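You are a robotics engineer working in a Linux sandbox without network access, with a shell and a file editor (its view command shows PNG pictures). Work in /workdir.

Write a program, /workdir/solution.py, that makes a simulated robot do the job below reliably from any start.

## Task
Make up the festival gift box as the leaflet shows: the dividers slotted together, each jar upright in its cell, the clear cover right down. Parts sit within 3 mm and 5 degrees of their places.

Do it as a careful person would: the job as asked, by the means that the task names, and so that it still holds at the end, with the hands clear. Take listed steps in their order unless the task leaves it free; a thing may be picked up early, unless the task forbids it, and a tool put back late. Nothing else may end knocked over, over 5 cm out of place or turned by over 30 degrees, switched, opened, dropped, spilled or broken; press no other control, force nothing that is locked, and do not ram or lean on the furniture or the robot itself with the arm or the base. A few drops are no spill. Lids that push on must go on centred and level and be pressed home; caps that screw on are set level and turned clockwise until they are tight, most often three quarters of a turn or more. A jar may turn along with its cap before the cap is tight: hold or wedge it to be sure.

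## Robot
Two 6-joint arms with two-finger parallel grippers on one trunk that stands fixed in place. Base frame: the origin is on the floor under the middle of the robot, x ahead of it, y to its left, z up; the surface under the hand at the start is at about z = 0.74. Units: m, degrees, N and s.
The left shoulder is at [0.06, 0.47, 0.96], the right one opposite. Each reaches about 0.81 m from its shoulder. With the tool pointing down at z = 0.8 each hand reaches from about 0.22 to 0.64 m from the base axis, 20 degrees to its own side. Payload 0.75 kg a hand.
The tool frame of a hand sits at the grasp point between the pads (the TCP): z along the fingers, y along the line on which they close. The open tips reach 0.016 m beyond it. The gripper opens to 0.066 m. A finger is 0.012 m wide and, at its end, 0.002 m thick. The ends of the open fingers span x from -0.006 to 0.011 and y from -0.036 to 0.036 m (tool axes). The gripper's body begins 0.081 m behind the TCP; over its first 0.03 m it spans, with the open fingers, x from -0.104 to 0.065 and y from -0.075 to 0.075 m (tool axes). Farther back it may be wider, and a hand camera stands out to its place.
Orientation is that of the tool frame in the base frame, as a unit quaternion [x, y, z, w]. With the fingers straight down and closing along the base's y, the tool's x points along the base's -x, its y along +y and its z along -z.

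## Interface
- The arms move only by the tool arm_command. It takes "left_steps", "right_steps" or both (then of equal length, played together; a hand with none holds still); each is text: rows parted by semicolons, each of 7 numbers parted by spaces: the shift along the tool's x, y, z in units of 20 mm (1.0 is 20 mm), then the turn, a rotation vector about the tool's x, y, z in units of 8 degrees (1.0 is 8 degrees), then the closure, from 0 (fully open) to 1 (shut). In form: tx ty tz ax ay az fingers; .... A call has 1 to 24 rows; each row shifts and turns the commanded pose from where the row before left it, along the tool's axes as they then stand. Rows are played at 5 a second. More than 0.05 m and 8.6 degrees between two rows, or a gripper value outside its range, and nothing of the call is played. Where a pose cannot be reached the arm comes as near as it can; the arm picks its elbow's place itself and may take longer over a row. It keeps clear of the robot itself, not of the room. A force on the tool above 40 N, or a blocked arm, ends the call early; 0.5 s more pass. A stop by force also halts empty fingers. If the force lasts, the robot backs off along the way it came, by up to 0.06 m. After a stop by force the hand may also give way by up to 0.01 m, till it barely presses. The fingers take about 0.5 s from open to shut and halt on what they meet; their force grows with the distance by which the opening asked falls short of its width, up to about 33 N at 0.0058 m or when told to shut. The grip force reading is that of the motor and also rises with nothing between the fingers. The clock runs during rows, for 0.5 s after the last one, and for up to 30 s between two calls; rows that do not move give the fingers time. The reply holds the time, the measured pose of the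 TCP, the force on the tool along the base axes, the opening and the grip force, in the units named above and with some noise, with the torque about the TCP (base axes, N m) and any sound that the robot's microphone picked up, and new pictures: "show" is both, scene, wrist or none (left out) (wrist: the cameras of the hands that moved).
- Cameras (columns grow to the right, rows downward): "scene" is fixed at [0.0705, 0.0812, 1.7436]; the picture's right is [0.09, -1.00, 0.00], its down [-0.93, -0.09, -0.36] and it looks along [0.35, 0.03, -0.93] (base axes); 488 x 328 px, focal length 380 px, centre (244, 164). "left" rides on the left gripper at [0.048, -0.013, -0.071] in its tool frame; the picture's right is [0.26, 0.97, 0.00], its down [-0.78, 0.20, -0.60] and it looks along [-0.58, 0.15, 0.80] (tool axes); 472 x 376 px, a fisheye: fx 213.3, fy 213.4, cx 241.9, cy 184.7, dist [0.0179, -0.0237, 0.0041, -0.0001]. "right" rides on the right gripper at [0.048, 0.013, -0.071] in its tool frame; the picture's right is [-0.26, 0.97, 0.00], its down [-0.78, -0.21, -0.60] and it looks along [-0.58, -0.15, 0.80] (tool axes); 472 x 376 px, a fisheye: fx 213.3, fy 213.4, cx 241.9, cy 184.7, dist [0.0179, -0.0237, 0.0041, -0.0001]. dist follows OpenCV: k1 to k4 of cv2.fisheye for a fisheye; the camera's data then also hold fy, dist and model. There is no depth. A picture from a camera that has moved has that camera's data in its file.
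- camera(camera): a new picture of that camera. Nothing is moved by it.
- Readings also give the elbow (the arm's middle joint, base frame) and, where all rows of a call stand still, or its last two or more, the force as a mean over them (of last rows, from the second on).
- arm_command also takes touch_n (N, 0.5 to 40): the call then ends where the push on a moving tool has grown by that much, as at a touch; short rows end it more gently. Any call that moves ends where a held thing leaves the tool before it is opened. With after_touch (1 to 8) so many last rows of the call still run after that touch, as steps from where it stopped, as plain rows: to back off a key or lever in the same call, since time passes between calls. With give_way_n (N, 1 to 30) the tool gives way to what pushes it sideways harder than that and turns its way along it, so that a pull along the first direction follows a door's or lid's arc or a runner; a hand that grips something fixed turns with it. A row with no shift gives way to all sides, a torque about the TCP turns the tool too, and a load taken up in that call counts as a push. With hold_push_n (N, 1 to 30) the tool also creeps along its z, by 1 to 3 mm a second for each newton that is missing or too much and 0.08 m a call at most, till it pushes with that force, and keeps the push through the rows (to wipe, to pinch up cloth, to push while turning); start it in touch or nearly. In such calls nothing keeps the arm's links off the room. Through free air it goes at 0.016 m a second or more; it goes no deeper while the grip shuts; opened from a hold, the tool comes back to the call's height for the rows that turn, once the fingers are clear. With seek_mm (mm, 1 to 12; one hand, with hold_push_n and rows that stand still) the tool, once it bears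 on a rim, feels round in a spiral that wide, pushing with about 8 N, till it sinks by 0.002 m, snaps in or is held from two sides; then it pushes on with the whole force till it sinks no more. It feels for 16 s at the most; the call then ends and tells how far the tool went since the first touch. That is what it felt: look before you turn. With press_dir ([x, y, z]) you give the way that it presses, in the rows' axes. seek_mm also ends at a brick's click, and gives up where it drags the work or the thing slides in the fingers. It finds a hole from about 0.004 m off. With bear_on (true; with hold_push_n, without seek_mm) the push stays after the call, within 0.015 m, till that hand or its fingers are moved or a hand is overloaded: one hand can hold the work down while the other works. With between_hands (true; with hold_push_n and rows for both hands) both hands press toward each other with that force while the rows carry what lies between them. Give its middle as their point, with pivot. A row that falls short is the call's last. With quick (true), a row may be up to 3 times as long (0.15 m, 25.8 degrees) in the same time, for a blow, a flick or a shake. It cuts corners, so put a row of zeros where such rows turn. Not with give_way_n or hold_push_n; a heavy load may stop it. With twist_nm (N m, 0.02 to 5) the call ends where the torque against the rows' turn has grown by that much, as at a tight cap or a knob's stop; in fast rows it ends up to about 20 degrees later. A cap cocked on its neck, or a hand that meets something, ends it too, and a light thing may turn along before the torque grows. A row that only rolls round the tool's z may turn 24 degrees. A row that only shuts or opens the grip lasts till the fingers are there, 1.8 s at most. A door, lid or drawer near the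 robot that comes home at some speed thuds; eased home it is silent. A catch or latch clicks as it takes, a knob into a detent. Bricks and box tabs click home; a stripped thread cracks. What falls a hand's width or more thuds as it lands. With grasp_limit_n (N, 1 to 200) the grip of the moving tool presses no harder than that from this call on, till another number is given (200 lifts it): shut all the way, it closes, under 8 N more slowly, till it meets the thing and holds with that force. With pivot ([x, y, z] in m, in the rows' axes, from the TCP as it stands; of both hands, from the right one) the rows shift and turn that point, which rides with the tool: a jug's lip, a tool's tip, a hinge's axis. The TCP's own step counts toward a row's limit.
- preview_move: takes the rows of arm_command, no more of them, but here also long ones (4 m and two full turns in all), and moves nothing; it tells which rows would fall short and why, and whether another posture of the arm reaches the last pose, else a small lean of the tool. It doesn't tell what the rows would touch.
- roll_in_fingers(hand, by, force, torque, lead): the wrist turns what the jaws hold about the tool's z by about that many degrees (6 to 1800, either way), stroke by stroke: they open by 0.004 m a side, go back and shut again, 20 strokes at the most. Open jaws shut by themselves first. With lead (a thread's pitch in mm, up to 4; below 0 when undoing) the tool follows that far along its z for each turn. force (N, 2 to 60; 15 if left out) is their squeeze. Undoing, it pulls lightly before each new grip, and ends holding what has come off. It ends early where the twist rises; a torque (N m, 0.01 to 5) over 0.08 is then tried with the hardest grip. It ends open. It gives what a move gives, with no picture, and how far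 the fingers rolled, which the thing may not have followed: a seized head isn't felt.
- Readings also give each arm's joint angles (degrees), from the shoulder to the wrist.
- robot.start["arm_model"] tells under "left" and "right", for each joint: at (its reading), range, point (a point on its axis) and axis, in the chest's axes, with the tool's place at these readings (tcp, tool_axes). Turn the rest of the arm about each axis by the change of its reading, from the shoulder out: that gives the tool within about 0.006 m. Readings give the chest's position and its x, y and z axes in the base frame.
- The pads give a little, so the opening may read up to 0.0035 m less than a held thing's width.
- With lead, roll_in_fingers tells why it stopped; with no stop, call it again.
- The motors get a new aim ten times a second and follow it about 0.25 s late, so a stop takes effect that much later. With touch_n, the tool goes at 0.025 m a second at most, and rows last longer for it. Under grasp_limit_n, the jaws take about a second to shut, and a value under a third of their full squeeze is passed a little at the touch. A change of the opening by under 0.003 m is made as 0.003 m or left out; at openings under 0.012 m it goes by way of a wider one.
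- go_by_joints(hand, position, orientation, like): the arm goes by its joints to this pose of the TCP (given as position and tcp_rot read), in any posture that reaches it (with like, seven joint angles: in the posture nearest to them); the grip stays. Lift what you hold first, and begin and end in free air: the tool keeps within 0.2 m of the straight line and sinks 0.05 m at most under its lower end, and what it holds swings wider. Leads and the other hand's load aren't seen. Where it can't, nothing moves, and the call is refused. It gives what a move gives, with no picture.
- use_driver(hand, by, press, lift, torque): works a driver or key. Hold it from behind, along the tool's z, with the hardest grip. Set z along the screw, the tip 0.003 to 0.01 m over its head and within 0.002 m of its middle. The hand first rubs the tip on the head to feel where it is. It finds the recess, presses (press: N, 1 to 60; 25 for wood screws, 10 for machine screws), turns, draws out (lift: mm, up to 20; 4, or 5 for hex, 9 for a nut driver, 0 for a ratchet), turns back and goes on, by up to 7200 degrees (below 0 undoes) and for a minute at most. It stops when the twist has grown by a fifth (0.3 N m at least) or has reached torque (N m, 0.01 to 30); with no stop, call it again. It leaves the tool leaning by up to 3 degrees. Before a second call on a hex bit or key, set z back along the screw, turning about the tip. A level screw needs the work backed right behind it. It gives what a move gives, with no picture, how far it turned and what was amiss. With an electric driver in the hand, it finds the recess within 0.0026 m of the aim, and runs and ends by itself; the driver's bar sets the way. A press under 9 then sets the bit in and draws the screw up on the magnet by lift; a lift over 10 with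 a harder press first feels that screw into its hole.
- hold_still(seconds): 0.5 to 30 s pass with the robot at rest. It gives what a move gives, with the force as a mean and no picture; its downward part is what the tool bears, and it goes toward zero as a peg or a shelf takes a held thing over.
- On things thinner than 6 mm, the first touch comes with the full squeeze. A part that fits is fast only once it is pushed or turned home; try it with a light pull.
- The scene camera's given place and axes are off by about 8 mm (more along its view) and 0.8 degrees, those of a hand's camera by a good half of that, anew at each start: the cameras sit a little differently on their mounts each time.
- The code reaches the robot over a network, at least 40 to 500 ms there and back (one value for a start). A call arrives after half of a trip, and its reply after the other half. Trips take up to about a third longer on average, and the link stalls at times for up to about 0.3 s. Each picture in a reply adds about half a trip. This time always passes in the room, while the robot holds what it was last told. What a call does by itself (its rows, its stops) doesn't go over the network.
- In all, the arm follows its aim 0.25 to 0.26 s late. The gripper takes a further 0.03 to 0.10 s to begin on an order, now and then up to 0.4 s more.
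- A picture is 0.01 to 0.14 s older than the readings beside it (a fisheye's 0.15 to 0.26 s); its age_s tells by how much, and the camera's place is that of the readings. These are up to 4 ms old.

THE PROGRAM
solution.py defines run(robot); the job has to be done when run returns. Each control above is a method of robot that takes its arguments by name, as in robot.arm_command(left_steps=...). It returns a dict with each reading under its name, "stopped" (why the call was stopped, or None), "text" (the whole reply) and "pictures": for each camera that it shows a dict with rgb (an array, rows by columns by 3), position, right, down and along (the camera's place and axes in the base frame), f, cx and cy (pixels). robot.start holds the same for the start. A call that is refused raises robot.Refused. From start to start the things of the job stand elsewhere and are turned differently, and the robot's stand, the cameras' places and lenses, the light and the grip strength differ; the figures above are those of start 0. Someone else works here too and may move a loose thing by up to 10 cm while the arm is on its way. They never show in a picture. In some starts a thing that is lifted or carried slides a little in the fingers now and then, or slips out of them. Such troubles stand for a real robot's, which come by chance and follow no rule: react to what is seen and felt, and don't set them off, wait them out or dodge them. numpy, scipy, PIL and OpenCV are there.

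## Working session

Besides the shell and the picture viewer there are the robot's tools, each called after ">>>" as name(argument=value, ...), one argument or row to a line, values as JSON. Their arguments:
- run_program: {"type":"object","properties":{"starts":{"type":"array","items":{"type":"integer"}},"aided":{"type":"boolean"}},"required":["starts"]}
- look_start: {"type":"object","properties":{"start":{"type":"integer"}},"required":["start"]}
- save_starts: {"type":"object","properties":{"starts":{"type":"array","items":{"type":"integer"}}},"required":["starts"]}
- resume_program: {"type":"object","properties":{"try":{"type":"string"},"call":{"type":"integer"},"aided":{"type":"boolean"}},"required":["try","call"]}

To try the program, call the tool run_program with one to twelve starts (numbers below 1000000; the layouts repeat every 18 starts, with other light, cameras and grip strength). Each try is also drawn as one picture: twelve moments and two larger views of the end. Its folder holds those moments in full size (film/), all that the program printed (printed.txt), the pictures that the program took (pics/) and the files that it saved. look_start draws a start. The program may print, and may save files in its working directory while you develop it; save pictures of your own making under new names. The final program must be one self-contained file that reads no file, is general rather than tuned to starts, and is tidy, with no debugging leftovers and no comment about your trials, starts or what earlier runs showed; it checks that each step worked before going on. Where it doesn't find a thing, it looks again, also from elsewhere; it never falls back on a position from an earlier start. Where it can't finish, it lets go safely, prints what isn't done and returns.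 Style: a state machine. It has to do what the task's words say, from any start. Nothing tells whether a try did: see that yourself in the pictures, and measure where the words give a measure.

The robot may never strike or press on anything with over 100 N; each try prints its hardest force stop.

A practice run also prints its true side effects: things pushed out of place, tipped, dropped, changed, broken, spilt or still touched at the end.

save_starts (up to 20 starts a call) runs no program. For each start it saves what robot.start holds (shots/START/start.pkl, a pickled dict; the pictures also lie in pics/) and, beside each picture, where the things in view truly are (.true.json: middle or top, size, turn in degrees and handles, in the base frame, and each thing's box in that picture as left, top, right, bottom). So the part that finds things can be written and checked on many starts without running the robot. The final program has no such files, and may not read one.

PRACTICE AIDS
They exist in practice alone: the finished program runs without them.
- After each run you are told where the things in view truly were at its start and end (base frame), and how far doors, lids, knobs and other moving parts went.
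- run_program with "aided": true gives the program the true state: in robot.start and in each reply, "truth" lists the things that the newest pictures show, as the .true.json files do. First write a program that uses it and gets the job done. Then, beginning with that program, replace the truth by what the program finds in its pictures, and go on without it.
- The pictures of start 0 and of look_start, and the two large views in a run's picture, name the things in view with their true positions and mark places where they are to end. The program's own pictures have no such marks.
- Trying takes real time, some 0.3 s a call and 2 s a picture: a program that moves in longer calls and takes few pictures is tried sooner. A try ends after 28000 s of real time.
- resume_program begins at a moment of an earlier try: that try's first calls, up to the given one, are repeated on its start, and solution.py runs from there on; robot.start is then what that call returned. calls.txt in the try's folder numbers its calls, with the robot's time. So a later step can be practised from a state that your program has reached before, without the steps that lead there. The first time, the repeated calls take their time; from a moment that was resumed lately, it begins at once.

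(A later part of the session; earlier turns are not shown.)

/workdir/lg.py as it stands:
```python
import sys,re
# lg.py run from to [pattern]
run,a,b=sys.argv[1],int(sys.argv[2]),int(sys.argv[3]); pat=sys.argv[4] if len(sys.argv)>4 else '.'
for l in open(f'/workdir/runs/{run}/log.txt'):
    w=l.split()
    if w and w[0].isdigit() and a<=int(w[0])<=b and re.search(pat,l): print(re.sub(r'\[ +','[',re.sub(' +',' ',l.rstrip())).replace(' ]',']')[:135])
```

>>> run_program(
  starts=[3,5,6,7,9,13],
  aided=true,
)

```text
start 3: the program ran to its end; ended at 657 s after 274 calls; force stops 0; side effects: none; picture: runs/045_start3/film.png
truly, at the start (base frame, m): gift box middle [0.463, 0.083, 0.757], turned -92.0 degrees; card divider middle [0.283, -0.185, 0.764], turned -82.0 degrees; card divider middle [0.318, -0.18, 0.764], turned -82.0 degrees; card divider middle [0.353, -0.175, 0.764], turned -82.0 degrees; card divider middle [0.387, -0.171, 0.764], turned -82.0 degrees; aloo sev jar middle [0.389, 0.345, 0.77], turned -106.0 degrees; ratlami sev jar middle [0.445, 0.423, 0.77], turned -69.0 degrees; aloo sev jar middle [0.311, 0.401, 0.77], turned -82.0 degrees; ratlami sev jar middle [0.333, 0.267, 0.77], turned -95.0 degrees; gathiya jar middle [0.467, 0.289, 0.77], turned -58.0 degrees; ratlami sev jar middle [0.456, 0.356, 0.77], turned -71.0 degrees; aloo sev jar middle [0.322, 0.334, 0.77], turned -84.0 degrees; ratlami sev jar middle [0.4, 0.278, 0.77], turned -97.0 degrees; aloo sev jar middle [0.378, 0.412, 0.77], turned -60.0 degrees; clear cover middle [0.504, -0.154, 0.789], turned -82.0 degrees; divider board middle [0.432, -0.164, 0.749], turned -82.0 degrees
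truly, at the end (base frame, m): gift box middle [0.348, 0.049, 0.757], turned -81.0 degrees; card divider middle [0.345, 0.075, 0.759], turned -171.0 degrees; card divider middle [0.26, -0.188, 0.748], turned -82.0 degrees; card divider middle [0.354, -0.175, 0.764], turned -82.0 degrees; card divider middle [0.389, -0.17, 0.764], turned -82.0 degrees; aloo sev jar middle [0.389, 0.345, 0.77], turned -106.0 degrees; ratlami sev jar middle [0.445, 0.423, 0.77], turned -69.0 degrees; aloo sev jar middle [0.311, 0.401, 0.77], turned -82.0 degrees; ratlami sev jar middle [0.333, 0.267, 0.77], turned -95.0 degrees; gathiya jar middle [0.467, 0.289, 0.77], turned -58.0 degrees; ratlami sev jar middle [0.456, 0.356, 0.77], turned -71.0 degrees; aloo sev jar middle [0.322, 0.334, 0.77], turned -84.0 degrees; ratlami sev jar middle [0.4, 0.278, 0.77], turned -97.0 degrees; aloo sev jar middle [0.378, 0.412, 0.77], turned -60.0 degrees; clear cover middle [0.506, -0.153, 0.789], turned -82.0 degrees; jar tray middle [0.389, 0.345, 0.746], turned -81.0 degrees
Setback: a thing is not where it was
Setback: test drop
Setback: test drop
Setback: the right arm falls short
Setback: a thing is not where it was
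Setback: a thing is not where it was
Setback: the right arm falls short
Setback: the right arm falls short
Setback: the right arm falls short
Setback: the right arm falls short
Setback: the right arm falls short
Setback: the right arm falls short
Not done: dividers
real 700 cpu 121

start 5: the program ran to its end; ended at 368 s after 182 calls; force stops 0; side effects: none; picture: runs/045_start5/film.png
truly, at the start (base frame, m): gift box middle [0.544, 0.041, 0.757], turned -20.0 degrees; card divider middle [0.33, -0.202, 0.764], turned -90.0 degrees; card divider middle [0.365, -0.202, 0.764], turned -90.0 degrees; card divider middle [0.4, -0.202, 0.764], turned -90.0 degrees; card divider middle [0.435, -0.203, 0.764], turned -90.0 degrees; aloo sev jar middle [0.452, 0.296, 0.77], turned -118.0 degrees; ratlami sev jar middle [0.524, 0.36, 0.77], turned -81.0 degrees; aloo sev jar middle [0.388, 0.368, 0.77], turned -94.0 degrees; ratlami sev jar middle [0.366, 0.241, 0.77], turned -7.0 degrees; gathiya jar middle [0.516, 0.224, 0.77], turned -70.0 degrees; ratlami sev jar middle [0.52, 0.292, 0.77], turned -83.0 degrees; aloo sev jar middle [0.384, 0.3, 0.77], turned -96.0 degrees; ratlami sev jar middle [0.448, 0.228, 0.77], turned -109.0 degrees; aloo sev jar middle [0.456, 0.364, 0.77], turned -72.0 degrees; clear cover middle [0.571, -0.201, 0.789], turned -176.0 degrees; jar tray middle [0.452, 0.296, 0.746], turned -93.0 degrees
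truly, at the end (base frame, m): gift box middle [0.41, 0.036, 0.757], turned 7.0 degrees; card divider middle [0.407, 0.063, 0.759], turned -173.0 degrees; card divider middle [0.3, -0.202, 0.748], turned -93.0 degrees; card divider middle [0.397, -0.202, 0.764], turned -91.0 degrees; card divider middle [0.432, -0.203, 0.764], turned -91.0 degrees; aloo sev jar middle [0.452, 0.296, 0.77], turned -118.0 degrees; ratlami sev jar middle [0.524, 0.36, 0.77], turned -81.0 degrees; aloo sev jar middle [0.388, 0.368, 0.77], turned -94.0 degrees; ratlami sev jar middle [0.366, 0.241, 0.77], turned -7.0 degrees; gathiya jar middle [0.516, 0.224, 0.77], turned -70.0 degrees; ratlami sev jar middle [0.52, 0.292, 0.77], turned -83.0 degrees; aloo sev jar middle [0.384, 0.3, 0.77], turned -96.0 degrees; ratlami sev jar middle [0.448, 0.228, 0.77], turned -109.0 degrees; aloo sev jar middle [0.456, 0.364, 0.77], turned -72.0 degrees; clear cover middle [0.569, -0.201, 0.789], turned -176.0 degrees; divider board middle [0.478, -0.203, 0.749], turned -91.0 degrees
Setback: test drop
Setback: test drop
Setback: the grip missed
Setback: a thing is not where it was
Setback: a thing is not where it was
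a divider has fallen flat
Not done: dividers
real 414 cpu 65

start 6: the program ran to its end; ended at 696 s after 288 calls; force stops 0; side effects: none; picture: runs/045_start6/film.png
truly, at the start (base frame, m): gift box middle [0.498, 0.037, 0.757], turned -17.0 degrees; card divider middle [0.284, -0.246, 0.764], turned -89.0 degrees; card divider middle [0.319, -0.245, 0.764], turned -89.0 degrees; card divider middle [0.354, -0.245, 0.764], turned -89.0 degrees; card divider middle [0.389, -0.244, 0.764], turned -89.0 degrees; aloo sev jar middle [0.426, 0.3, 0.77], turned -115.0 degrees; ratlami sev jar middle [0.494, 0.368, 0.77], turned -78.0 degrees; aloo sev jar middle [0.358, 0.368, 0.77], turned -91.0 degrees; ratlami sev jar middle [0.358, 0.232, 0.77], turned -104.0 degrees; gathiya jar middle [0.494, 0.232, 0.77], turned -67.0 degrees; ratlami sev jar middle [0.494, 0.3, 0.77], turned -80.0 degrees; aloo sev jar middle [0.358, 0.3, 0.77], turned -93.0 degrees; ratlami sev jar middle [0.426, 0.232, 0.77], turned -106.0 degrees; aloo sev jar middle [0.426, 0.368, 0.77], turned -69.0 degrees; clear cover middle [0.507, -0.243, 0.789], turned -89.0 degrees; divider board middle [0.434, -0.244, 0.749], turned -89.0 degrees
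truly, at the end (base frame, m): gift box middle [0.355, 0.039, 0.757], turned -1.0 degrees; card divider middle [0.354, 0.065, 0.759], turned 180.0 degrees; card divider middle [0.236, -0.248, 0.741], turned -82.0 degrees; card divider middle [0.356, -0.245, 0.764], turned -89.0 degrees; card divider middle [0.391, -0.245, 0.764], turned -89.0 degrees; aloo sev jar middle [0.426, 0.3, 0.77], turned -115.0 degrees; ratlami sev jar middle [0.494, 0.368, 0.77], turned -78.0 degrees; aloo sev jar middle [0.358, 0.368, 0.77], turned -91.0 degrees; ratlami sev jar middle [0.358, 0.232, 0.77], turned -104.0 degrees; gathiya jar middle [0.494, 0.232, 0.77], turned -67.0 degrees; ratlami sev jar middle [0.494, 0.3, 0.77], turned -80.0 degrees; aloo sev jar middle [0.358, 0.3, 0.77], turned -93.0 degrees; ratlami sev jar middle [0.426, 0.232, 0.77], turned -106.0 degrees; aloo sev jar middle [0.426, 0.368, 0.77], turned -69.0 degrees; clear cover middle [0.508, -0.243, 0.789], turned -89.0 degrees; jar tray middle [0.426, 0.3, 0.746], turned -90.0 degrees
Setback: test drop
Setback: test drop
Setback: the grip missed
Setback: a thing is not where it was
Setback: a thing is not where it was
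Setback: the grip missed
Setback: the grip missed
Setback: the grip missed
Setback: the grip missed
Setback: the grip missed
Setback: the grip missed
Not done: dividers
real 756 cpu 134

start 7: the program ran to its end; ended at 353 s after 165 calls; force stops 0; side effects: none; picture: runs/045_start7/film.png
truly, at the start (base frame, m): gift box middle [0.461, 0.075, 0.757], turned -86.0 degrees; card divider middle [0.263, -0.179, 0.764], turned -86.0 degrees; card divider middle [0.298, -0.176, 0.764], turned -86.0 degrees; card divider middle [0.333, -0.174, 0.764], turned -86.0 degrees; card divider middle [0.368, -0.172, 0.764], turned -86.0 degrees; aloo sev jar middle [0.402, 0.327, 0.77], turned -113.0 degrees; ratlami sev jar middle [0.467, 0.397, 0.77], turned -76.0 degrees; aloo sev jar middle [0.331, 0.392, 0.77], turned -89.0 degrees; ratlami sev jar middle [0.337, 0.256, 0.77], turned -102.0 degrees; gathiya jar middle [0.473, 0.261, 0.77], turned -65.0 degrees; ratlami sev jar middle [0.47, 0.329, 0.77], turned -78.0 degrees; aloo sev jar middle [0.334, 0.324, 0.77], turned -91.0 degrees; ratlami sev jar middle [0.405, 0.259, 0.77], turned -104.0 degrees; aloo sev jar middle [0.399, 0.394, 0.77], turned -67.0 degrees; clear cover middle [0.493, -0.25, 0.789], turned 87.0 degrees; jar tray middle [0.402, 0.327, 0.746], turned -88.0 degrees
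truly, at the end (base frame, m): gift box middle [0.341, 0.049, 0.757], turned -84.0 degrees; card divider middle [0.337, 0.076, 0.759], turned -174.0 degrees; card divider middle [0.234, -0.181, 0.748], turned -90.0 degrees; card divider middle [0.333, -0.174, 0.764], turned -86.0 degrees; card divider middle [0.368, -0.172, 0.764], turned -86.0 degrees; aloo sev jar middle [0.402, 0.327, 0.77], turned -113.0 degrees; ratlami sev jar middle [0.467, 0.397, 0.77], turned -76.0 degrees; aloo sev jar middle [0.331, 0.392, 0.77], turned -89.0 degrees; ratlami sev jar middle [0.337, 0.256, 0.77], turned -102.0 degrees; gathiya jar middle [0.473, 0.261, 0.77], turned -65.0 degrees; ratlami sev jar middle [0.47, 0.329, 0.77], turned -78.0 degrees; aloo sev jar middle [0.334, 0.324, 0.77], turned -91.0 degrees; ratlami sev jar middle [0.405, 0.259, 0.77], turned -104.0 degrees; aloo sev jar middle [0.399, 0.394, 0.77], turned -67.0 degrees; clear cover middle [0.493, -0.25, 0.789], turned 87.0 degrees; divider board middle [0.412, -0.169, 0.749], turned -86.0 degrees
Setback: test drop
Setback: test drop
Setback: the grip missed
Setback: a thing is not where it was
Setback: a thing is not where it was
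a divider has fallen flat
Not done: dividers
real 392 cpu 63

start 9: the program ran to its end; ended at 152 s after 62 calls; force stops 0; side effects: none; picture: runs/045_start9/film.png
truly, at the start (base frame, m): gift box middle [0.533, 0.061, 0.757], turned -85.0 degrees; card divider middle [0.336, -0.229, 0.764], turned -81.0 degrees; card divider middle [0.37, -0.224, 0.764], turned -81.0 degrees; card divider middle [0.405, -0.218, 0.764], turned -81.0 degrees; card divider middle [0.44, -0.213, 0.764], turned -81.0 degrees; aloo sev jar middle [0.438, 0.299, 0.77], turned -109.0 degrees; ratlami sev jar middle [0.499, 0.374, 0.77], turned -72.0 degrees; aloo sev jar middle [0.363, 0.36, 0.77], turned -85.0 degrees; ratlami sev jar middle [0.378, 0.225, 0.77], turned -98.0 degrees; gathiya jar middle [0.513, 0.239, 0.77], turned -61.0 degrees; ratlami sev jar middle [0.506, 0.306, 0.77], turned -74.0 degrees; aloo sev jar middle [0.37, 0.292, 0.77], turned -87.0 degrees; ratlami sev jar middle [0.445, 0.232, 0.77], turned -100.0 degrees; aloo sev jar middle [0.431, 0.367, 0.77], turned -63.0 degrees; clear cover middle [0.556, -0.195, 0.789], turned -81.0 degrees; divider board middle [0.484, -0.206, 0.749], turned -81.0 degrees
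truly, at the end (base frame, m): gift box middle [0.412, 0.047, 0.757], turned -78.0 degrees; card divider middle [0.305, -0.233, 0.747], turned -81.0 degrees; card divider middle [0.37, -0.224, 0.764], turned -81.0 degrees; card divider middle [0.405, -0.218, 0.764], turned -81.0 degrees; card divider middle [0.44, -0.213, 0.764], turned -81.0 degrees; aloo sev jar middle [0.438, 0.299, 0.77], turned -109.0 degrees; ratlami sev jar middle [0.499, 0.374, 0.77], turned -72.0 degrees; aloo sev jar middle [0.363, 0.36, 0.77], turned -85.0 degrees; ratlami sev jar middle [0.378, 0.225, 0.77], turned -98.0 degrees; gathiya jar middle [0.513, 0.239, 0.77], turned -61.0 degrees; ratlami sev jar middle [0.506, 0.306, 0.77], turned -74.0 degrees; aloo sev jar middle [0.37, 0.292, 0.77], turned -87.0 degrees; ratlami sev jar middle [0.445, 0.232, 0.77], turned -100.0 degrees; aloo sev jar middle [0.431, 0.367, 0.77], turned -63.0 degrees; clear cover middle [0.556, -0.195, 0.789], turned -81.0 degrees; divider board middle [0.484, -0.206, 0.749], turned -81.0 degrees
Setback: test drop
a divider has fallen flat
Not done: dividers
real 149 cpu 25

start 13: the program ran to its end; ended at 681 s after 265 calls; force stops 0; side effects: none; picture: runs/045_start13/film.png
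truly, at the start (base frame, m): gift box middle [0.456, 0.04, 0.757], turned -90.0 degrees; card divider middle [0.283, -0.182, 0.764], turned -92.0 degrees; card divider middle [0.318, -0.183, 0.764], turned -92.0 degrees; card divider middle [0.353, -0.184, 0.764], turned -92.0 degrees; card divider middle [0.388, -0.185, 0.764], turned -92.0 degrees; aloo sev jar middle [0.424, 0.279, 0.77], turned -114.0 degrees; ratlami sev jar middle [0.491, 0.347, 0.77], turned -77.0 degrees; aloo sev jar middle [0.355, 0.346, 0.77], turned -90.0 degrees; ratlami sev jar middle [0.356, 0.21, 0.77], turned -103.0 degrees; gathiya jar middle [0.492, 0.211, 0.77], turned -66.0 degrees; ratlami sev jar middle [0.492, 0.279, 0.77], turned -79.0 degrees; aloo sev jar middle [0.356, 0.278, 0.77], turned -92.0 degrees; ratlami sev jar middle [0.424, 0.211, 0.77], turned -105.0 degrees; aloo sev jar middle [0.423, 0.347, 0.77], turned -68.0 degrees; clear cover middle [0.506, -0.189, 0.789], turned -92.0 degrees; jar tray middle [0.424, 0.279, 0.746], turned -89.0 degrees
truly, at the end (base frame, m): gift box middle [0.356, 0.037, 0.757], turned -89.0 degrees; card divider middle [0.356, 0.063, 0.759], turned -179.0 degrees; card divider middle [0.258, -0.18, 0.749], turned -92.0 degrees; card divider middle [0.352, -0.184, 0.764], turned -92.0 degrees; card divider middle [0.387, -0.186, 0.764], turned -92.0 degrees; aloo sev jar middle [0.424, 0.279, 0.77], turned -114.0 degrees; ratlami sev jar middle [0.491, 0.347, 0.77], turned -77.0 degrees; aloo sev jar middle [0.355, 0.346, 0.77], turned -90.0 degrees; ratlami sev jar middle [0.356, 0.21, 0.77], turned -103.0 degrees; gathiya jar middle [0.492, 0.211, 0.77], turned -66.0 degrees; ratlami sev jar middle [0.492, 0.279, 0.77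], turned -79.0 degrees; aloo sev jar middle [0.356, 0.278, 0.77], turned -92.0 degrees; ratlami sev jar middle [0.424, 0.211, 0.77], turned -105.0 degrees; aloo sev jar middle [0.423, 0.347, 0.77], turned -68.0 degrees; clear cover middle [0.505, -0.189, 0.789], turned -92.0 degrees; jar tray middle [0.424, 0.279, 0.746], turned -89.0 degrees
Setback: test drop
Setback: test drop
Setback: the right arm falls short
Setback: a thing is not where it was
Setback: a thing is not where it was
Setback: the right arm falls short
Setback: the right arm falls short
Setback: the right arm falls short
Setback: the right arm falls short
Setback: the right arm falls short
Setback: the right arm falls short
Not done: dividers
real 726 cpu 112
```

```bash
cd /workdir; for k in 3 5 6 7 9 13; do echo "== $k"; grep -E "DDROP|fallen gold|refined|TROUBLE| grip " runs/045_start$k/log.txt | grep -v "test drop" | sed 's/  */ /g' | awk '/DDROP 1/{f=1} f||/DDROP/' | cut -c1-120 | head -9; done; python3 lg.py 045_start9 40 62 'DDROP|fallen'; grep -B4 "falls short" runs/045_start3/log.txt | sed 's/  */ /g' | head -5 | cut -c1-140
```

```text
== 3
46 107 DDROP 0 0.74 [([0.285, -0.201, 0.769], -82.0, 4)]
127 261 DDROP 1 12.8 [([0.26, -0.188, 0.749], -82.0, 57)]
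143 301 fallen gold 0.93 [ 261.42 -193.36 749.09] [0.77 0.09 0.63]
145 311 refined 0.94 [ 261.38 -193.43 748.93] [0.78 0.08 0.62]
147 314 refined 0.94 [ 261.43 -193.74 748.93] [0.78 0.08 0.62]
149 318 TROUBLE the right arm falls short
155 334 TROUBLE a thing is not where it was
161 348 TROUBLE a thing is not where it was
172 374 fallen gold 0.91 [ 261.77 -192.93 749.73] [0.8 0.07 0.6 ]
== 5
43 93 DDROP 0 0.45 [([0.328, -0.205, 0.768], -91.0, 9)]
127 236 DDROP 1 11.12 [([0.3, -0.202, 0.748], -93.0, 66), ([0.397, -0.202, 0.764], -91.0, 176), ([0.432, -0.203, 0.764],
144 275 fallen gold 0.53 [ 298.87 -203.49 755.22] [ 0.81 -0.08 -0.59]
146 284 refined 0.67 [ 297.47 -204.16 757.2 ] [ 0.81 -0.06 -0.59]
148 287 refined 0.76 [ 297.34 -204.59 757.2 ] [ 0.8 -0.05 -0.59]
151 291 refined 0.81 [ 297.4 -204.92 757.22] [ 0.8 -0.04 -0.59]
152 293 grip 0.0
152 293 TROUBLE the grip missed
158 307 TROUBLE a thing is not where it was
== 6
44 106 DDROP 0 0.19 [([0.283, -0.245, 0.764], -89.0, 4)]
127 266 DDROP 1 12.78 [([0.26, -0.246, 0.749], -89.0, 54)]
144 308 fallen gold 0.94 [ 258.8 -243.92 749.69] [0.77 0.02 0.64]
146 318 refined 0.94 [ 258.42 -243.87 750.13] [0.76 0.02 0.65]
148 321 refined 0.94 [ 258.18 -243.75 749.81] [0.77 0.01 0.64]
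154 332 refined 0.94 [ 258.18 -243.93 749.39] [0.77 0.01 0.63]
155 335 grip 0.0
155 335 TROUBLE the grip missed
161 351 TROUBLE a thing is not where it was
== 7
40 89 DDROP 0 0.44 [([0.262, -0.179, 0.764], -86.0, 4)]
111 221 DDROP 1 13.16 [([0.237, -0.181, 0.749], -88.0, 64)]
128 261 fallen gold 0.8 [ 240.57 -181.42 749.5 ] [0.85 0.02 0.53]
130 270 refined 0.85 [ 240.55 -181.2 749.73] [0.84 0.01 0.54]
132 273 refined 0.87 [ 240.39 -181.63 748.98] [0.85 0.01 0.52]
134 276 refined 0.89 [ 240.28 -181.56 748.47] [0.87 0.01 0.5 ]
135 278 grip 0.0
135 278 TROUBLE the grip missed
141 293 TROUBLE a thing is not where it was
== 9
45 108 DDROP 0 0.22 [([0.305, -0.233, 0.747], -81.0, 114)]
== 13
41 102 DDROP 0 0.54 [([0.285, -0.187, 0.768], -91.0, 9)]
116 262 DDROP 1 12.12 [([0.258, -0.181, 0.749], -92.0, 53)]
133 306 fallen gold 0.94 [ 261.43 -180.64 749.65] [ 0.78 -0.03 0.62]
135 316 refined 0.94 [ 261.36 -180.4 749.48] [ 0.77 -0.03 0.63]
137 319 refined 0.94 [ 261.25 -180.41 749.29] [ 0.78 -0.03 0.63]
139 324 TROUBLE the right arm falls short
145 340 TROUBLE a thing is not where it was
151 354 TROUBLE a thing is not where it was
162 382 fallen gold 0.91 [ 261.74 -180.89 750.36] [ 0.78 -0.04 0.62]
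45 108 DDROP 0 0.22 [([0.305, -0.233, 0.747], -81.0, 114)]
62 151 fallen gold 0.55 [313.02 -235.65 745.95] [0.99 0.12 0.11]
62 151 fallen at [313.02 -235.65 745.95] [0.99 0.12 0.11]
62 151 TROUBLE a divider has fallen flat
144 311 move r 88 [ 267.6 -243.9 841. ] err [ 0.61 -0.43 1.46] [-0.24 -0.44 0.19] F [-0.6, -0.8, -0.8]
145 311 refined 0.94 [ 261.38 -193.43 748.93] [0.78 0.08 0.62]
146 314 move r 44 [ 266.6 -243.6 797.2] err [-0.1 -0.05 -0.2 ] [0.14 0.13 0.16] F [0.7, 0.2, -0.4]
147 314 refined 0.94 [ 261.43 -193.74 748.93] [0.78 0.08 0.62]
149 318 TROUBLE the right arm falls short
```

```bash
cd /workdir && ls && wc -l src/* && cat build.py && grep -n "righted\|lean" src/*.py | head -60
```

```text
a1.py
base0.py
build.py
c1.py
c2.py
c3.py
c4.py
c5.py
c6.py
chk.py
crop.py
d1.py
d2.py
d3.py
d4.sh
dbg.py
dv.py
e1.py
f1.py
fd.py
fd2.py
final.py
final_034.py
fj.py
fj2.py
fj3.pkl
fj3.py
fj4.py
fl.py
g1.pkl
g1.py
g2.pkl
g2.py
g3.py
g4.py
k1.py
k2.py
k3.py
k4.py
kin.py
leaf.py
lg.py
lib.py
lint.py
log.txt
m1.py
mont.py
only_div.py
ov.py
pics
pv.py
runs
sheet.py
shots
skip.py
sl.py
so.py
solution.py
src
src_034
src_042
src_before_fallen
start0
t1.py
t2.py
t3.py
t4.py
t5.py
test_cdrop.py
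test_ddrop.py
test_ddrop2.py
test_ddrop3.py
test_ddrop4.py
test_drop.py
test_putback.py
test_swing.py
v
vis0.py
w1.py
w2.py
w3.py
z1.py
    83 src/10_geometry.py
   309 src/20_view.py
    35 src/25_plan.py
   238 src/30_things.py
   137 src/35_stray.py
   255 src/40_arm.py
   112 src/50_scene.py
  1066 src/60_job.py
  2235 total
import ast,glob,sys
def source(): return ''.join(open(f).read() for f in sorted(glob.glob('/workdir/src/*.py')))
def stripped(s):
    drop=set()
    for n in ast.walk(ast.parse(s)):
        if isinstance(n,ast.Expr) and isinstance(n.value,ast.Call) and getattr(n.value.func,'id','')=='note':
            drop|=set(range(n.lineno,n.end_lineno+1))
    return ''.join(l for k,l in enumerate(s.splitlines(True),1) if k not in drop)
if __name__=='__main__':
    s=source(); open('/workdir/lib.py','w').write(s); open('/workdir/final.py','w').write(stripped(s))
    if sys.argv[1:]==['final']: open('/workdir/solution.py','w').write(stripped(s))
    elif len(sys.argv)>1:
        for f in sys.argv[1:]: s+='\n\n'+open(f).read()
        open('/workdir/solution.py','w').write(s)
src/10_geometry.py:81:def hand_down(heading=0.0, lean=0.0):
src/10_geometry.py:82:    """Fingers down with the camera looking towards heading; lean brings the wrist to the camera's side."""
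src/10_geometry.py:83:    return rot(UP * heading) @ np.diag([-1.0, 1.0, -1.0]) @ rot([0, -lean, 0])
src/40_arm.py:111:    def lean_for(self, position, heading):
src/40_arm.py:112:        """The least lean with which the hand reaches the position; beyond MOST_LEAN if none does."""
src/40_arm.py:113:        leans, offset = np.arange(0, MOST_LEAN, DEG), position - self.shoulder
src/40_arm.py:115:        outward = np.cos(leans) * offset[2] - np.sin(leans) * ahead
src/40_arm.py:119:        return leans[np.argmax(stretches <= REACH)]
src/60_job.py:55:def grasp(point, heading, lean, depth):
src/60_job.py:57:    rotation = hand_down(heading, lean)
src/60_job.py:59:    return pose(point - tips + rotation[:, 2] * depth * MM / np.cos(lean), rotation)
src/60_job.py:92:def righted(middle):
src/60_job.py:93:    """The pose that a leaning divider, with that pose of its middle, takes between upright fingers."""
src/60_job.py:236:        for lean in np.arange(least * DEG, MOST_LEAN + 10 * DEG, 2 * DEG):
src/60_job.py:237:            rotation = hand_down(arm.azimuth(point) + turn * DEG, lean)
src/60_job.py:245:    def look(self, arm, point, distance, turn=0, lean=6):
src/60_job.py:246:        """A picture of the point from that many mm away, with the hand turned and leant by that many degrees."""
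src/60_job.py:247:        target = self.vantage(arm, np.clip(point, *WORK_AREA), distance, turn, lean)
src/60_job.py:263:    def lean_for(arm, places, point, height):
src/60_job.py:264:        """The lean with which a hand, headed along their x, reaches that point of these places and that much higher."""
src/60_job.py:265:        return max(3 * DEG, *(arm.lean_for(apply(t, point) + UP * height * MM, yaw_of(t)) for t in places))
src/60_job.py:268:        """The lean and the arm that suit carrying a divider between these places, and the places as it faces them."""
src/60_job.py:272:            options.append((self.lean_for(arm, places, DIVIDER_GRIP, 50), arm, places))
src/60_job.py:394:            for turn, lean in ((45, 25), (-45, 25), (0, 6)):
src/60_job.py:395:                views.append(self.look(self.nearer(point), point, 250, turn, lean))
src/60_job.py:413:        """The largest lean that the hands need for a box in that place."""
src/60_job.py:415:        leans = [self.divider_hand(board @ rack_place(k), box @ divider_seat(k))[0] for k in range(4)]
src/60_job.py:418:        leans += [0.7 * self.lean_for(self.right, [cover], BOW, 50), self.lean_for(self.left, [corner], 0 * UP, 60)]
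src/60_job.py:419:        return max(leans)
src/60_job.py:441:        lean, arm, (place, seat) = self.divider_hand(source, self.box @ divider_seat(number))
src/60_job.py:442:        note("divider", arm.side, lean / DEG)
src/60_job.py:445:        return load, place, grasp(DIVIDER_GRIP, 0, lean + 5 * DEG, 15)
src/60_job.py:458:                lean = self.lean_for(arm, [place, seat], 0 * UP, 60)
src/60_job.py:459:                cost = lean + 0.05 * abs(wrap(yaw - yaw_of(seat))) + max(0, 14 - room) * 3 * DEG
src/60_job.py:460:                options.append((cost, lean, arm, place, seat))
src/60_job.py:461:        _, lean, arm, place, seat = by_cost(options)[0]
src/60_job.py:464:        return load, place, grasp(0 * UP, 0, lean, 18)
src/60_job.py:567:        lean = self.lean_for(arm, places, BOW, 70) + max(0, -places[0][2, 0])
src/60_job.py:572:        self.pick(load, place, grasp(BOW, 45 * DEG, min(lean, MOST_LEAN) + 3 * DEG, 19), see, OPEN, 200, (33, 45))
src/60_job.py:652:                lean = self.lean_for(arm, [box @ wall, goal @ wall], 0 * UP, 50)
src/60_job.py:653:                options.append((lean + (abs(step) + (side > 0)) * 20 * DEG, lean, arm, wall))
src/60_job.py:657:        _, lean, arm, wall = by_cost(options)[0]
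src/60_job.py:658:        hold = grasp(wall[:3, 3], yaw_of(wall), lean, 15)
src/60_job.py:716:        """Searches for a divider that is out of its place and grips its top edge, which rights one that leans."""
src/60_job.py:728:        load, place, hold = self.divider_load(righted(middle))
src/60_job.py:735:            return load.arm.facing(righted(middle)) if rating > 0.2 else None
src/60_job.py:910:            lean = np.arccos(-target[2, 2])
src/60_job.py:911:            if lean < 36 * DEG:
src/60_job.py:912:                options.append((max(0, slant - 40 * DEG) + 0.4 * lean + 0.5 * abs(target[2, 1]), arm, target))
```

```bash
cd /workdir && sed -n 1,420p src/60_job.py
```

```text
# ---------------------------------------------------------------- the job

TRAVEL_Z = TABLE_Z + 135 * MM
PITCH = 2 * GROOVE_AT
DEPTH = RIM - FLOOR
WALL_MIDDLE = (WALL_IN + WALL_OUT) / 2
PAD = np.array([3.0, 0.0, 0.0]) * MM
CELLS = ([("pink", (0, 0))] + [("orange", cell) for cell in ((0, -1), (1, 0), (-1, 0), (0, 1))]
         + [("blue", cell) for cell in ((1, -1), (-1, -1), (1, 1), (-1, 1))])
DIVIDER_GRIP = np.array([-PITCH, 0, HEIGHT]) * MM
DIVIDER_SLIP = spread(1.5, 0.3, 2, 0.5, 1.5, 0.3, about=DIVIDER_GRIP)
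WEAVE = ((0.5, -1.5), (-1.5, 1.5), (-3.5, -1.5), (-5.5, 1), (-7, 0))  # mm over the rim, mm aside
BOW = UP * BOW_TOP * MM
WORK_AREA = np.array([(0.33, -0.36, 0.7), (0.58, 0.42, 0.9)])  # what the hands look at
FREE_ROOM = np.array([(0.12, -0.56, 0.7), (0.67, 0.58, 1.2)])  # where they have room
SWEEP = [np.array([0.44, y, TABLE_Z]) for y in (0.33, 0.08, -0.1, -0.28)]
# Points of the hand, 56 mm open, in the tool's frame: the fingers' edges and the gripper's body.
HAND = np.array([(3 + x * (9 - 0.27 * z), y * side, z) for z in (16, 5, -10, -25, -45) for x in (-1, 1)
                 for y in (28, 36 - 0.4 * z) for side in (-1, 1)]
                + list(itertools.product(np.linspace(-104, 65, 7), np.linspace(-75, 75, 7), (-81, -111)))) * MM


def apart(a, b):
    """The level distance (mm) between two poses."""
    return np.linalg.norm(a[:2, 3] - b[:2, 3]) / MM


def rectangle(place, half):
    """Points round a level rectangle."""
    t = np.linspace(-1, 1, 25)
    edges = np.vstack([np.c_[t, t * 0 + s] for s in (-1, 1)] + [np.c_[t * 0 + s, t] for s in (-1, 1)])
    return apply(place, np.c_[edges * half * MM, np.zeros(len(edges))])


def gap(place, points):
    """How far (mm) the points stay from the plinth of a box in that place."""
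    return np.abs(apply(inv(place), points)[:, :2]).max(1).min() / MM - PLINTH


def by_cost(options):
    return sorted(options, key=lambda option: option[0])


def beneath(t):
    """The point of the table under a pose."""
    return np.r_[t[:2, 3], TABLE_Z]


def between(a, b, share):
    return flat(*(a[:3, 3] + share * (b[:3, 3] - a[:3, 3])), yaw_of(a) + share * wrap(yaw_of(b) - yaw_of(a)))


def grasp(point, heading, lean, depth):
    """The tool's pose with the fingertips that many mm under a point, and the pads astride it."""
    rotation = hand_down(heading, lean)
    tips = rotation @ (PAD + [0, 0, 16 * MM])
    return pose(point - tips + rotation[:, 2] * depth * MM / np.cos(lean), rotation)


def divider_seat(number):
    """Where a divider belongs in the box: 0 and 1 with their slots up, 2 and 3 across them."""
    return flat(0, 0, 0, number // 2 * 90 * DEG) @ pose(np.array([0, GROOVE_AT * (1 - number % 2 * 2), FLOOR]) * MM)


def lid_seat(number):
    """Where a jar's lid belongs in the box, turned to a diagonal, where the fingers have room."""
    return flat(*np.r_[np.array(CELLS[number][1]) * PITCH, FLOOR + JAR_HEIGHT] * MM, 45 * DEG)


COVER_SEAT = pose(UP * PLINTH_TOP * MM)
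KNOT = UP * COVER_TOP * MM
COVER_TILTS = [pose(KNOT, rot(axis * 14 * DEG)) @ pose(-KNOT) for axis in [0 * UP, *CIRCLE[::8]]]


def rack_place(number):
    return flat(RACK[number] * MM, 0, BOARD_TOP * MM, 90 * DEG)


def by_corners(near, far):
    """A divider's pose in its seat's frame from its lower corners: near (along, aside, up), far (aside, up); mm."""
    rotation = rot(UP * (far[0] - near[1]) / LENGTH) @ rot([0, (near[2] - far[1]) / LENGTH, 0])
    return pose((np.array(near) - [LENGTH / 2, 0, 0]) * MM, rotation) @ pose((LENGTH / 2 * MM, 0, 0))


def swung(angle):
    """How a divider moves when its far end swings down about the fingers."""
    return pose(DIVIDER_GRIP, rot([0, angle, 0])) @ pose(-DIVIDER_GRIP)


def righted(middle):
    """The pose that a leaning divider, with that pose of its middle, takes between upright fingers."""
    along = middle[:3, 0]
    across = unit(np.cross(UP, along))
    upright = pose(middle[:3, 3], np.c_[along, across, np.cross(along, across)])
    return upright @ pose(-UP * abs(middle[2, 2]) * HEIGHT / 2 * MM)


def shifts(t, points):
    """How far (mm) the pose shifts these points (mm)."""
    return apply(t, np.array(points) * MM) / MM - points


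DIVIDER_CORNERS = [(-LENGTH / 2, 0, 0), (LENGTH / 2, 0, 0)]
JAR_ENDS = [(0, 0, 0), (0, 0, -JAR_HEIGHT)]
COVER_CORNERS = [(x, y, 0) for x in (-COVER_HALF, COVER_HALF) for y in (-COVER_HALF, COVER_HALF)]


class Load:
    """A part for a hand: its model, its seat in the box, the covariance of its slips and the state that seats it.

    `held` is its pose in the tool's frame; a `watcher` is the other hand, looking on; `lift` is how much higher
    than an empty hand it travels."""

    def __init__(self, arm, model, seat, slip, state, number=None, watcher=None, lift=0):
        self.arm, self.model, self.seat, self.slip, self.state = arm, model, seat, slip, state
        self.number, self.watcher, self.lift = number, watcher, lift
        self.held = self.width = self.rack = None
        self.origin = self.taken = None  # its pose and the tool's when it was gripped
        self.setbacks = 0
        self.swing = 0.0  # the angle by which it hangs down from the fingers
        self.tried = []  # where it was to be set down


class Bench:
    """What is known of the things on the table, and the skills for looking at them and handling them."""

    def __init__(self, robot):
        self.arms = self.left, self.right = Arm(robot, "left"), Arm(robot, "right")
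        self.start = robot.start
        self.scene = Scene(self.arms, ["box", "board"])
        self.racked = dict.fromkeys(range(4))  # place in the rack: slots up?
        self.seated = []  # the dividers that are right down
        self.unchecked = None  # the divider or cover that was let go at the box and is not yet seen to be down
        self.jars = []  # (paint, top of the lid) of the jars outside the box
        self.shunned = []  # where a jar did not come to hand
        self.filled = {}  # cell: top of the lid in the box
        self.centrings = [0] * len(CELLS)
        self.inspected = self.disturbed = self.covered = False
        self.box = self.tray = self.cover = self.load = self.fallen = None
        self.cover_home = None  # where the cover was first taken from
        self.mishap = SWEEP[0]  # where the last setback was
        self.busy = self.left  # the arm that last went for a thing
        self.pulls = self.rescues = 0
        self.random = np.random.RandomState(0)  # Varies the grasp from one attempt to the next.
        self.models = {}

    def progress(self):
        return len(self.seated) + len(self.filled) + self.covered

    def off_centre(self, number):
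        return np.linalg.norm((self.filled[number] - lid_seat(number)[:3, 3])[:2]) / MM

    def astray(self):
        """A cell whose jar is worth setting nearer to the middle."""
        for k in self.filled:
            if self.off_centre(k) > 2.1 + 0.15 * self.centrings[k] and self.centrings[k] < 5:
                return k
        return None

    def lost(self):
        """The paints of which a jar is neither in its cell nor known to stand outside the box."""
        wanted = [CELLS[k][0] for k in range(len(CELLS)) if k not in self.filled]
        return [paint for paint in PAINTS if wanted.count(paint) > [jar[0] for jar in self.jars].count(paint)]

    def cover_in_way(self):
        """Whether the cover may lie on the box."""
        if self.cover_home is None:
            return False
        return self.cover is None or gap(self.box, rectangle(self.cover, COVER_HALF)) < 0

    def undone(self):
        missing = [f"divider {k + 1} is not seated" for k in range(4) if k not in self.seated]
        for k, (paint, cell) in enumerate(CELLS):
            if k not in self.filled or self.off_centre(k) > 3:
                missing.append(f"the {paint} jar is not in its place in cell {cell}")
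        return missing + ([] if self.covered else ["the cover is not right down"])

    # ---- moving about

    def route(self, arm, target):
        """Up, across and down to the target."""
        here, load = arm.tool(), self.load
        height = TRAVEL_Z + (load.lift * MM if load and load.arm is arm else 0)
        return [arm.within_reach(raised(t, (height - t[2, 3]) / MM)) for t in (here, target)
                if t[2, 3] < height - 8 * MM and apart(here, target) > 15] + [target]

    def travel(self, arm, target, within=None):
        stops = self.route(arm, target)
        arm.reach(*stops, within=within) if within else arm.move(*stops)

    def clearance(self, points):
        """How far (mm) the points stay from the table and from what is known to stand on it."""
        things = [(self.box, WALL_OUT, 0, RIM), (self.scene.where("board"), BOARD_HALF, 0, RAIL_TOP)]
        things += [(pose(top), 0, JAR_RADIUS, FLOOR + JAR_HEIGHT) for _, top in self.standing()]
        things += [] if self.cover is None else [(self.cover, COVER_HALF, 0, BOARD_TOP + COVER_TOP)]
        heights = (points[:, 2] - TABLE_Z) / MM
        beside = np.linalg.norm((points[:, None] - self.tray)[..., :2], axis=-1).min(1) / MM - 5
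        room = np.minimum(heights - TRAY_FLOOR, np.maximum(beside, heights - TRAY_RIM))
        for place, half, radius, top in things:
            beyond = np.abs(apply(inv(place), points)[:, :2]) / MM - half
            beside = np.linalg.norm(np.maximum(beyond, 0), axis=1) + np.minimum(beyond.max(1), 0) - radius
            room = np.minimum(room, np.maximum(beside, heights - top))
        return room.min()

    def best_way(self, options):
        """Among (cost, arm, target) a cheap one that leaves the hand room and to which the arm has a way."""
        options = [(cost, arm, target) for cost, arm, target in options if arm.stretch(raised(target, 50)) < REACH
                   and np.array_equal(apply(target, HAND), np.clip(apply(target, HAND), *FREE_ROOM))]
        options = [(cost + (4 * max(0, 6 - self.clearance(apply(target, HAND))) + 8 * self.random.rand()) * DEG,
                    arm, target) for cost, arm, target in by_cost(options)[:1200]]
        for _, arm, target in by_cost(options)[:80]:
            if arm.has_way(self.route(arm, target)):
                return arm, target
        raise Trouble("no hand has a way there")

    def other(self, arm):
        return self.left if arm is self.right else self.right

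    def make_room(self, arm, place, room=330):
        """Parks the other hand if it is within that many mm of the place."""
        if apart(self.other(arm).tool(), place) < room:
            self.park(self.other(arm))

    def park(self, arm):
        position = np.array([0.27, 0.75 * arm.shoulder[1], 0.98])
        target = pose(position, hand_down(arm.azimuth(position)))
        if arm.miss(target) > 40:
            arm.opening = OPEN
            self.travel(arm, target)

    @staticmethod
    def vantage(arm, point, distance, turn, least, ahead=14):
        """The tool's pose that has the point that many mm from the camera and degrees ahead of the fingers."""
        for lean in np.arange(least * DEG, MOST_LEAN + 10 * DEG, 2 * DEG):
            rotation = hand_down(arm.azimuth(point) + turn * DEG, lean)
            ray = rotation @ [-np.sin(ahead * DEG), 0, np.cos(ahead * DEG)]
            target = pose(point - ray * distance * MM - rotation @ arm.mount[:3, 3], rotation)
            target[2, 3] = max(target[2, 3], TRAVEL_Z - 5 * MM)
            if arm.stretch(target) < REACH:
                break
        return arm.within_reach(target)

    def look(self, arm, point, distance, turn=0, lean=6):
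        """A picture of the point from that many mm away, with the hand turned and leant by that many degrees."""
        target = self.vantage(arm, np.clip(point, *WORK_AREA), distance, turn, lean)
        self.make_room(arm, target)
        self.travel(arm, target)
        return arm.view()

    def post(self, arm):
        """Puts the idle hand where it sees the box from the side."""
        target = self.vantage(arm, raised(self.box, 25)[:3, 3], 330, 10 * np.sign(arm.shoulder[1]), 32, 22)
        if arm.miss(target) > 25:
            arm.opening = OPEN
            self.travel(arm, target)

    def nearer(self, point):
        return min(self.arms, key=lambda arm: np.linalg.norm(point - arm.shoulder))

    @staticmethod
    def lean_for(arm, places, point, height):
        """The lean with which a hand, headed along their x, reaches that point of these places and that much higher."""
        return max(3 * DEG, *(arm.lean_for(apply(t, point) + UP * height * MM, yaw_of(t)) for t in places))

    def divider_hand(self, source, seat):
        """The lean and the arm that suit carrying a divider between these places, and the places as it faces them."""
        options = []
        for arm in self.arms:
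            places = [arm.facing(source), arm.facing(seat)]
            options.append((self.lean_for(arm, places, DIVIDER_GRIP, 50), arm, places))
        return by_cost(options)[0]

    # ---- seeing

    def model(self, blocks):
        key = repr(blocks)
        if key not in self.models:
            self.models[key] = Solid(blocks)
        return self.models[key]

    def contents(self):
        """Blocks without paint for what stands in the box."""
        blocks = []
        for number in self.seated:
            ends = np.array([(-LENGTH, -THICKNESS, 0), (LENGTH, THICKNESS, 2 * HEIGHT)]) / 2
            blocks.append((*(apply(divider_seat(number), ends * MM) / MM).round(2), ""))
        for number in self.filled:
            top = lid_seat(number)[:3, 3] / MM
            blocks += [(top - [a, b, JAR_HEIGHT], top + [a, b, 1], "") for a, b in ((23, 10), (10, 23), (19, 19))]
        return blocks

    def box_solid(self):
        return self.model(box_blocks() + self.contents())

    def see_box(self, view):
        lids = [(CELLS[number][0], point) for number, point in self.filled.items()]
        place = self.scene.sight(view, "box", Packed(self.box_solid(), lids), search_box, 0.25)
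        if place is not None:
            self.box = place = camera_of(view) @ place
        return place

    def see_board(self, view):
        place = self.scene.sight(view, "board", self.model(board_blocks(self.racked)), search_board, 0.3)
        return None if place is None else camera_of(view) @ place

    @staticmethod
    def fit(view, model, guesses, covariance, least):
        """The best fit of a thing that is about at one of the guesses (in the camera's frame), or None."""
        fits = [best_fit(view, model, t, covariance, reaches_for(view, t, covariance, 60), 4) for t in guesses]
        note("sees", view, fits)
        fits = [fit for fit in fits if fit.share > least and fit.support > 12]
        return max(fits, key=lambda fit: fit.support - fit.surprise, default=None)

    def see(self, view, model, guesses, covariance, least):
        """The same with poses in the base frame."""
        fit = self.fit(view, model, [inv(camera_of(view)) @ guess for guess in guesses], covariance, least)
        return None if fit is None else camera_of(view) @ fit.pose

    def see_divider(self, view, load):
        """The offset from its seat of a divider in the box, which is right down or caught on the slots or the rim."""
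        if self.see_box(view) is None:
            return None
        heights = ((0, 0), (HEIGHT / 2, HEIGHT / 2), (5, DEPTH), (DEPTH, 5), (DEPTH, DEPTH))
        guesses = [self.box @ load.seat @ by_corners((0, 0, near), (0, far)) for near, far in heights]
        model = Screened(load.model, self.box_solid(), inv(camera_of(view)) @ self.box)
        place = self.see(view, model, guesses, spread(1, 0.35, 3, 0.4, 2, 0.25), 0.27)
        return None if place is None else inv(self.box @ load.seat) @ place

    def see_cover(self, view):
        """Once the cover has been lifted, it may also lie askew on the box."""
        ways = [(BOARD_TOP, [pose()])] + ([] if self.cover_home is None else [(RIM - 5, COVER_TILTS)])
        places = [(search_cover(view, camera_of(view), height), tilts) for height, tilts in ways]
        guesses = [place @ tilt for place, tilts in places if place is not None for tilt in tilts]
        cover = self.see(view, Cover(), guesses, spread(7, 7, 9, 4, 4, 4, about=KNOT), 0.45)
        self.cover = self.cover if cover is None else cover

    def see_packed(self, view, numbers):
        """Where the lids of the jars in these cells are in the box; those that are not seen are left out."""
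        box, lids = self.see_box(view), {}
        for k in numbers if box is not None else ():
            lid = self.see(view, Lid(CELLS[k][0]), [box @ lid_seat(k)], spread(2, 2, 0.5, 0.5, 0.5, 0.1), 0.3)
            if lid is not None:
                lids[k] = (inv(box) @ lid)[:3, 3]
        return lids

    def standing(self):
        """Paint and top of each jar that is known to stand, outside the box or in it."""
        return self.jars + [(CELLS[k][0], apply(self.box, point)) for k, point in self.filled.items()]

    def known(self):
        """The solids that are known to be on the table, with their poses."""
        things = [(box_blocks(), self.box), (board_blocks(self.racked) + rail_blocks(), self.scene.where("board"))]
        things += [(divider_blocks(k < 2), self.box @ divider_seat(k)) for k in self.seated]
        things += [(jar_blocks(paint), pose(top)) for paint, top in self.standing()]
        things += [] if self.cover is None else [(cover_blocks(), self.cover)]
        return [(self.model(blocks), place) for blocks, place in things]

    def in_box(self, point):
        return self.box is not None and gap(self.box, point[None]) < 0

    def see_jars(self, view):
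        for paint, point in search_lids(view, camera_of(view), TRAY_FLOOR + JAR_HEIGHT):
            if not self.in_box(point) and all(np.linalg.norm(point - spot) > 30 * MM for spot in self.shunned):
                lid = self.see(view, Lid(paint), [pose(point)], spread(4, 4, 3, 1, 1, 0.1), 0.3)
                if lid is not None:
                    self.forget_jar(lid[:3, 3])
                    self.jars.append((paint, lid[:3, 3]))

    def forget_jar(self, point):
        self.jars = [jar for jar in self.jars if np.linalg.norm(jar[1] - point) > 35 * MM]

    def see_all(self, view):
        self.see_box(view)
        self.see_board(view)
        self.see_jars(view)
        self.see_cover(view)

    def search(self, what, found, near=None):
        """Looks from one place after another until found() holds."""
        for turn in (0, 35, -35):
            for point in ([] if near is None else [near]) + SWEEP:
                if found():
                    return
                self.see_all(self.look(self.nearer(point), point, 280, turn))
        if not found():
            raise Missing(f"cannot find {what}")

    def spot(self, point, finders):
        """Looks at the point from three sides, then at what shows of a fallen thing; returns its finder and pose."""
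        views = []
        for least in (0.6, 0.8):
            for turn, lean in ((45, 25), (-45, 25), (0, 6)):
                views.append(self.look(self.nearer(point), point, 250, turn, lean))
                self.see_all(views[-1])
                if not finders():
                    return None
            rating, place, finder = max(((*each.search(views), each) for each in finders()), key=lambda find: find[0])
            if rating < least * finder.SURE:
                return None
            if rating > finder.SURE and apart(place, pose(point)) < 90:
                break
            point = beneath(place)
        self.rescues += 1
        if self.rescues > 25:
            raise Missing("things keep falling")
        return finder, place

    # ---- planning

    def strain(self, box):
        """The largest lean that the hands need for a box in that place."""
        board = self.scene.where("board")
        leans = [self.divider_hand(board @ rack_place(k), box @ divider_seat(k))[0] for k in range(4)]
        cover = self.right.facing(box @ flat(0, 0, 0, 45 * DEG), 90 * DEG)
        corner = self.left.facing(box @ lid_seat(5), 90 * DEG)
        leans += [0.7 * self.lean_for(self.right, [cover], BOW, 50), self.lean_for(self.left, [corner], 0 * UP, 60)]
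        return max(leans)
```

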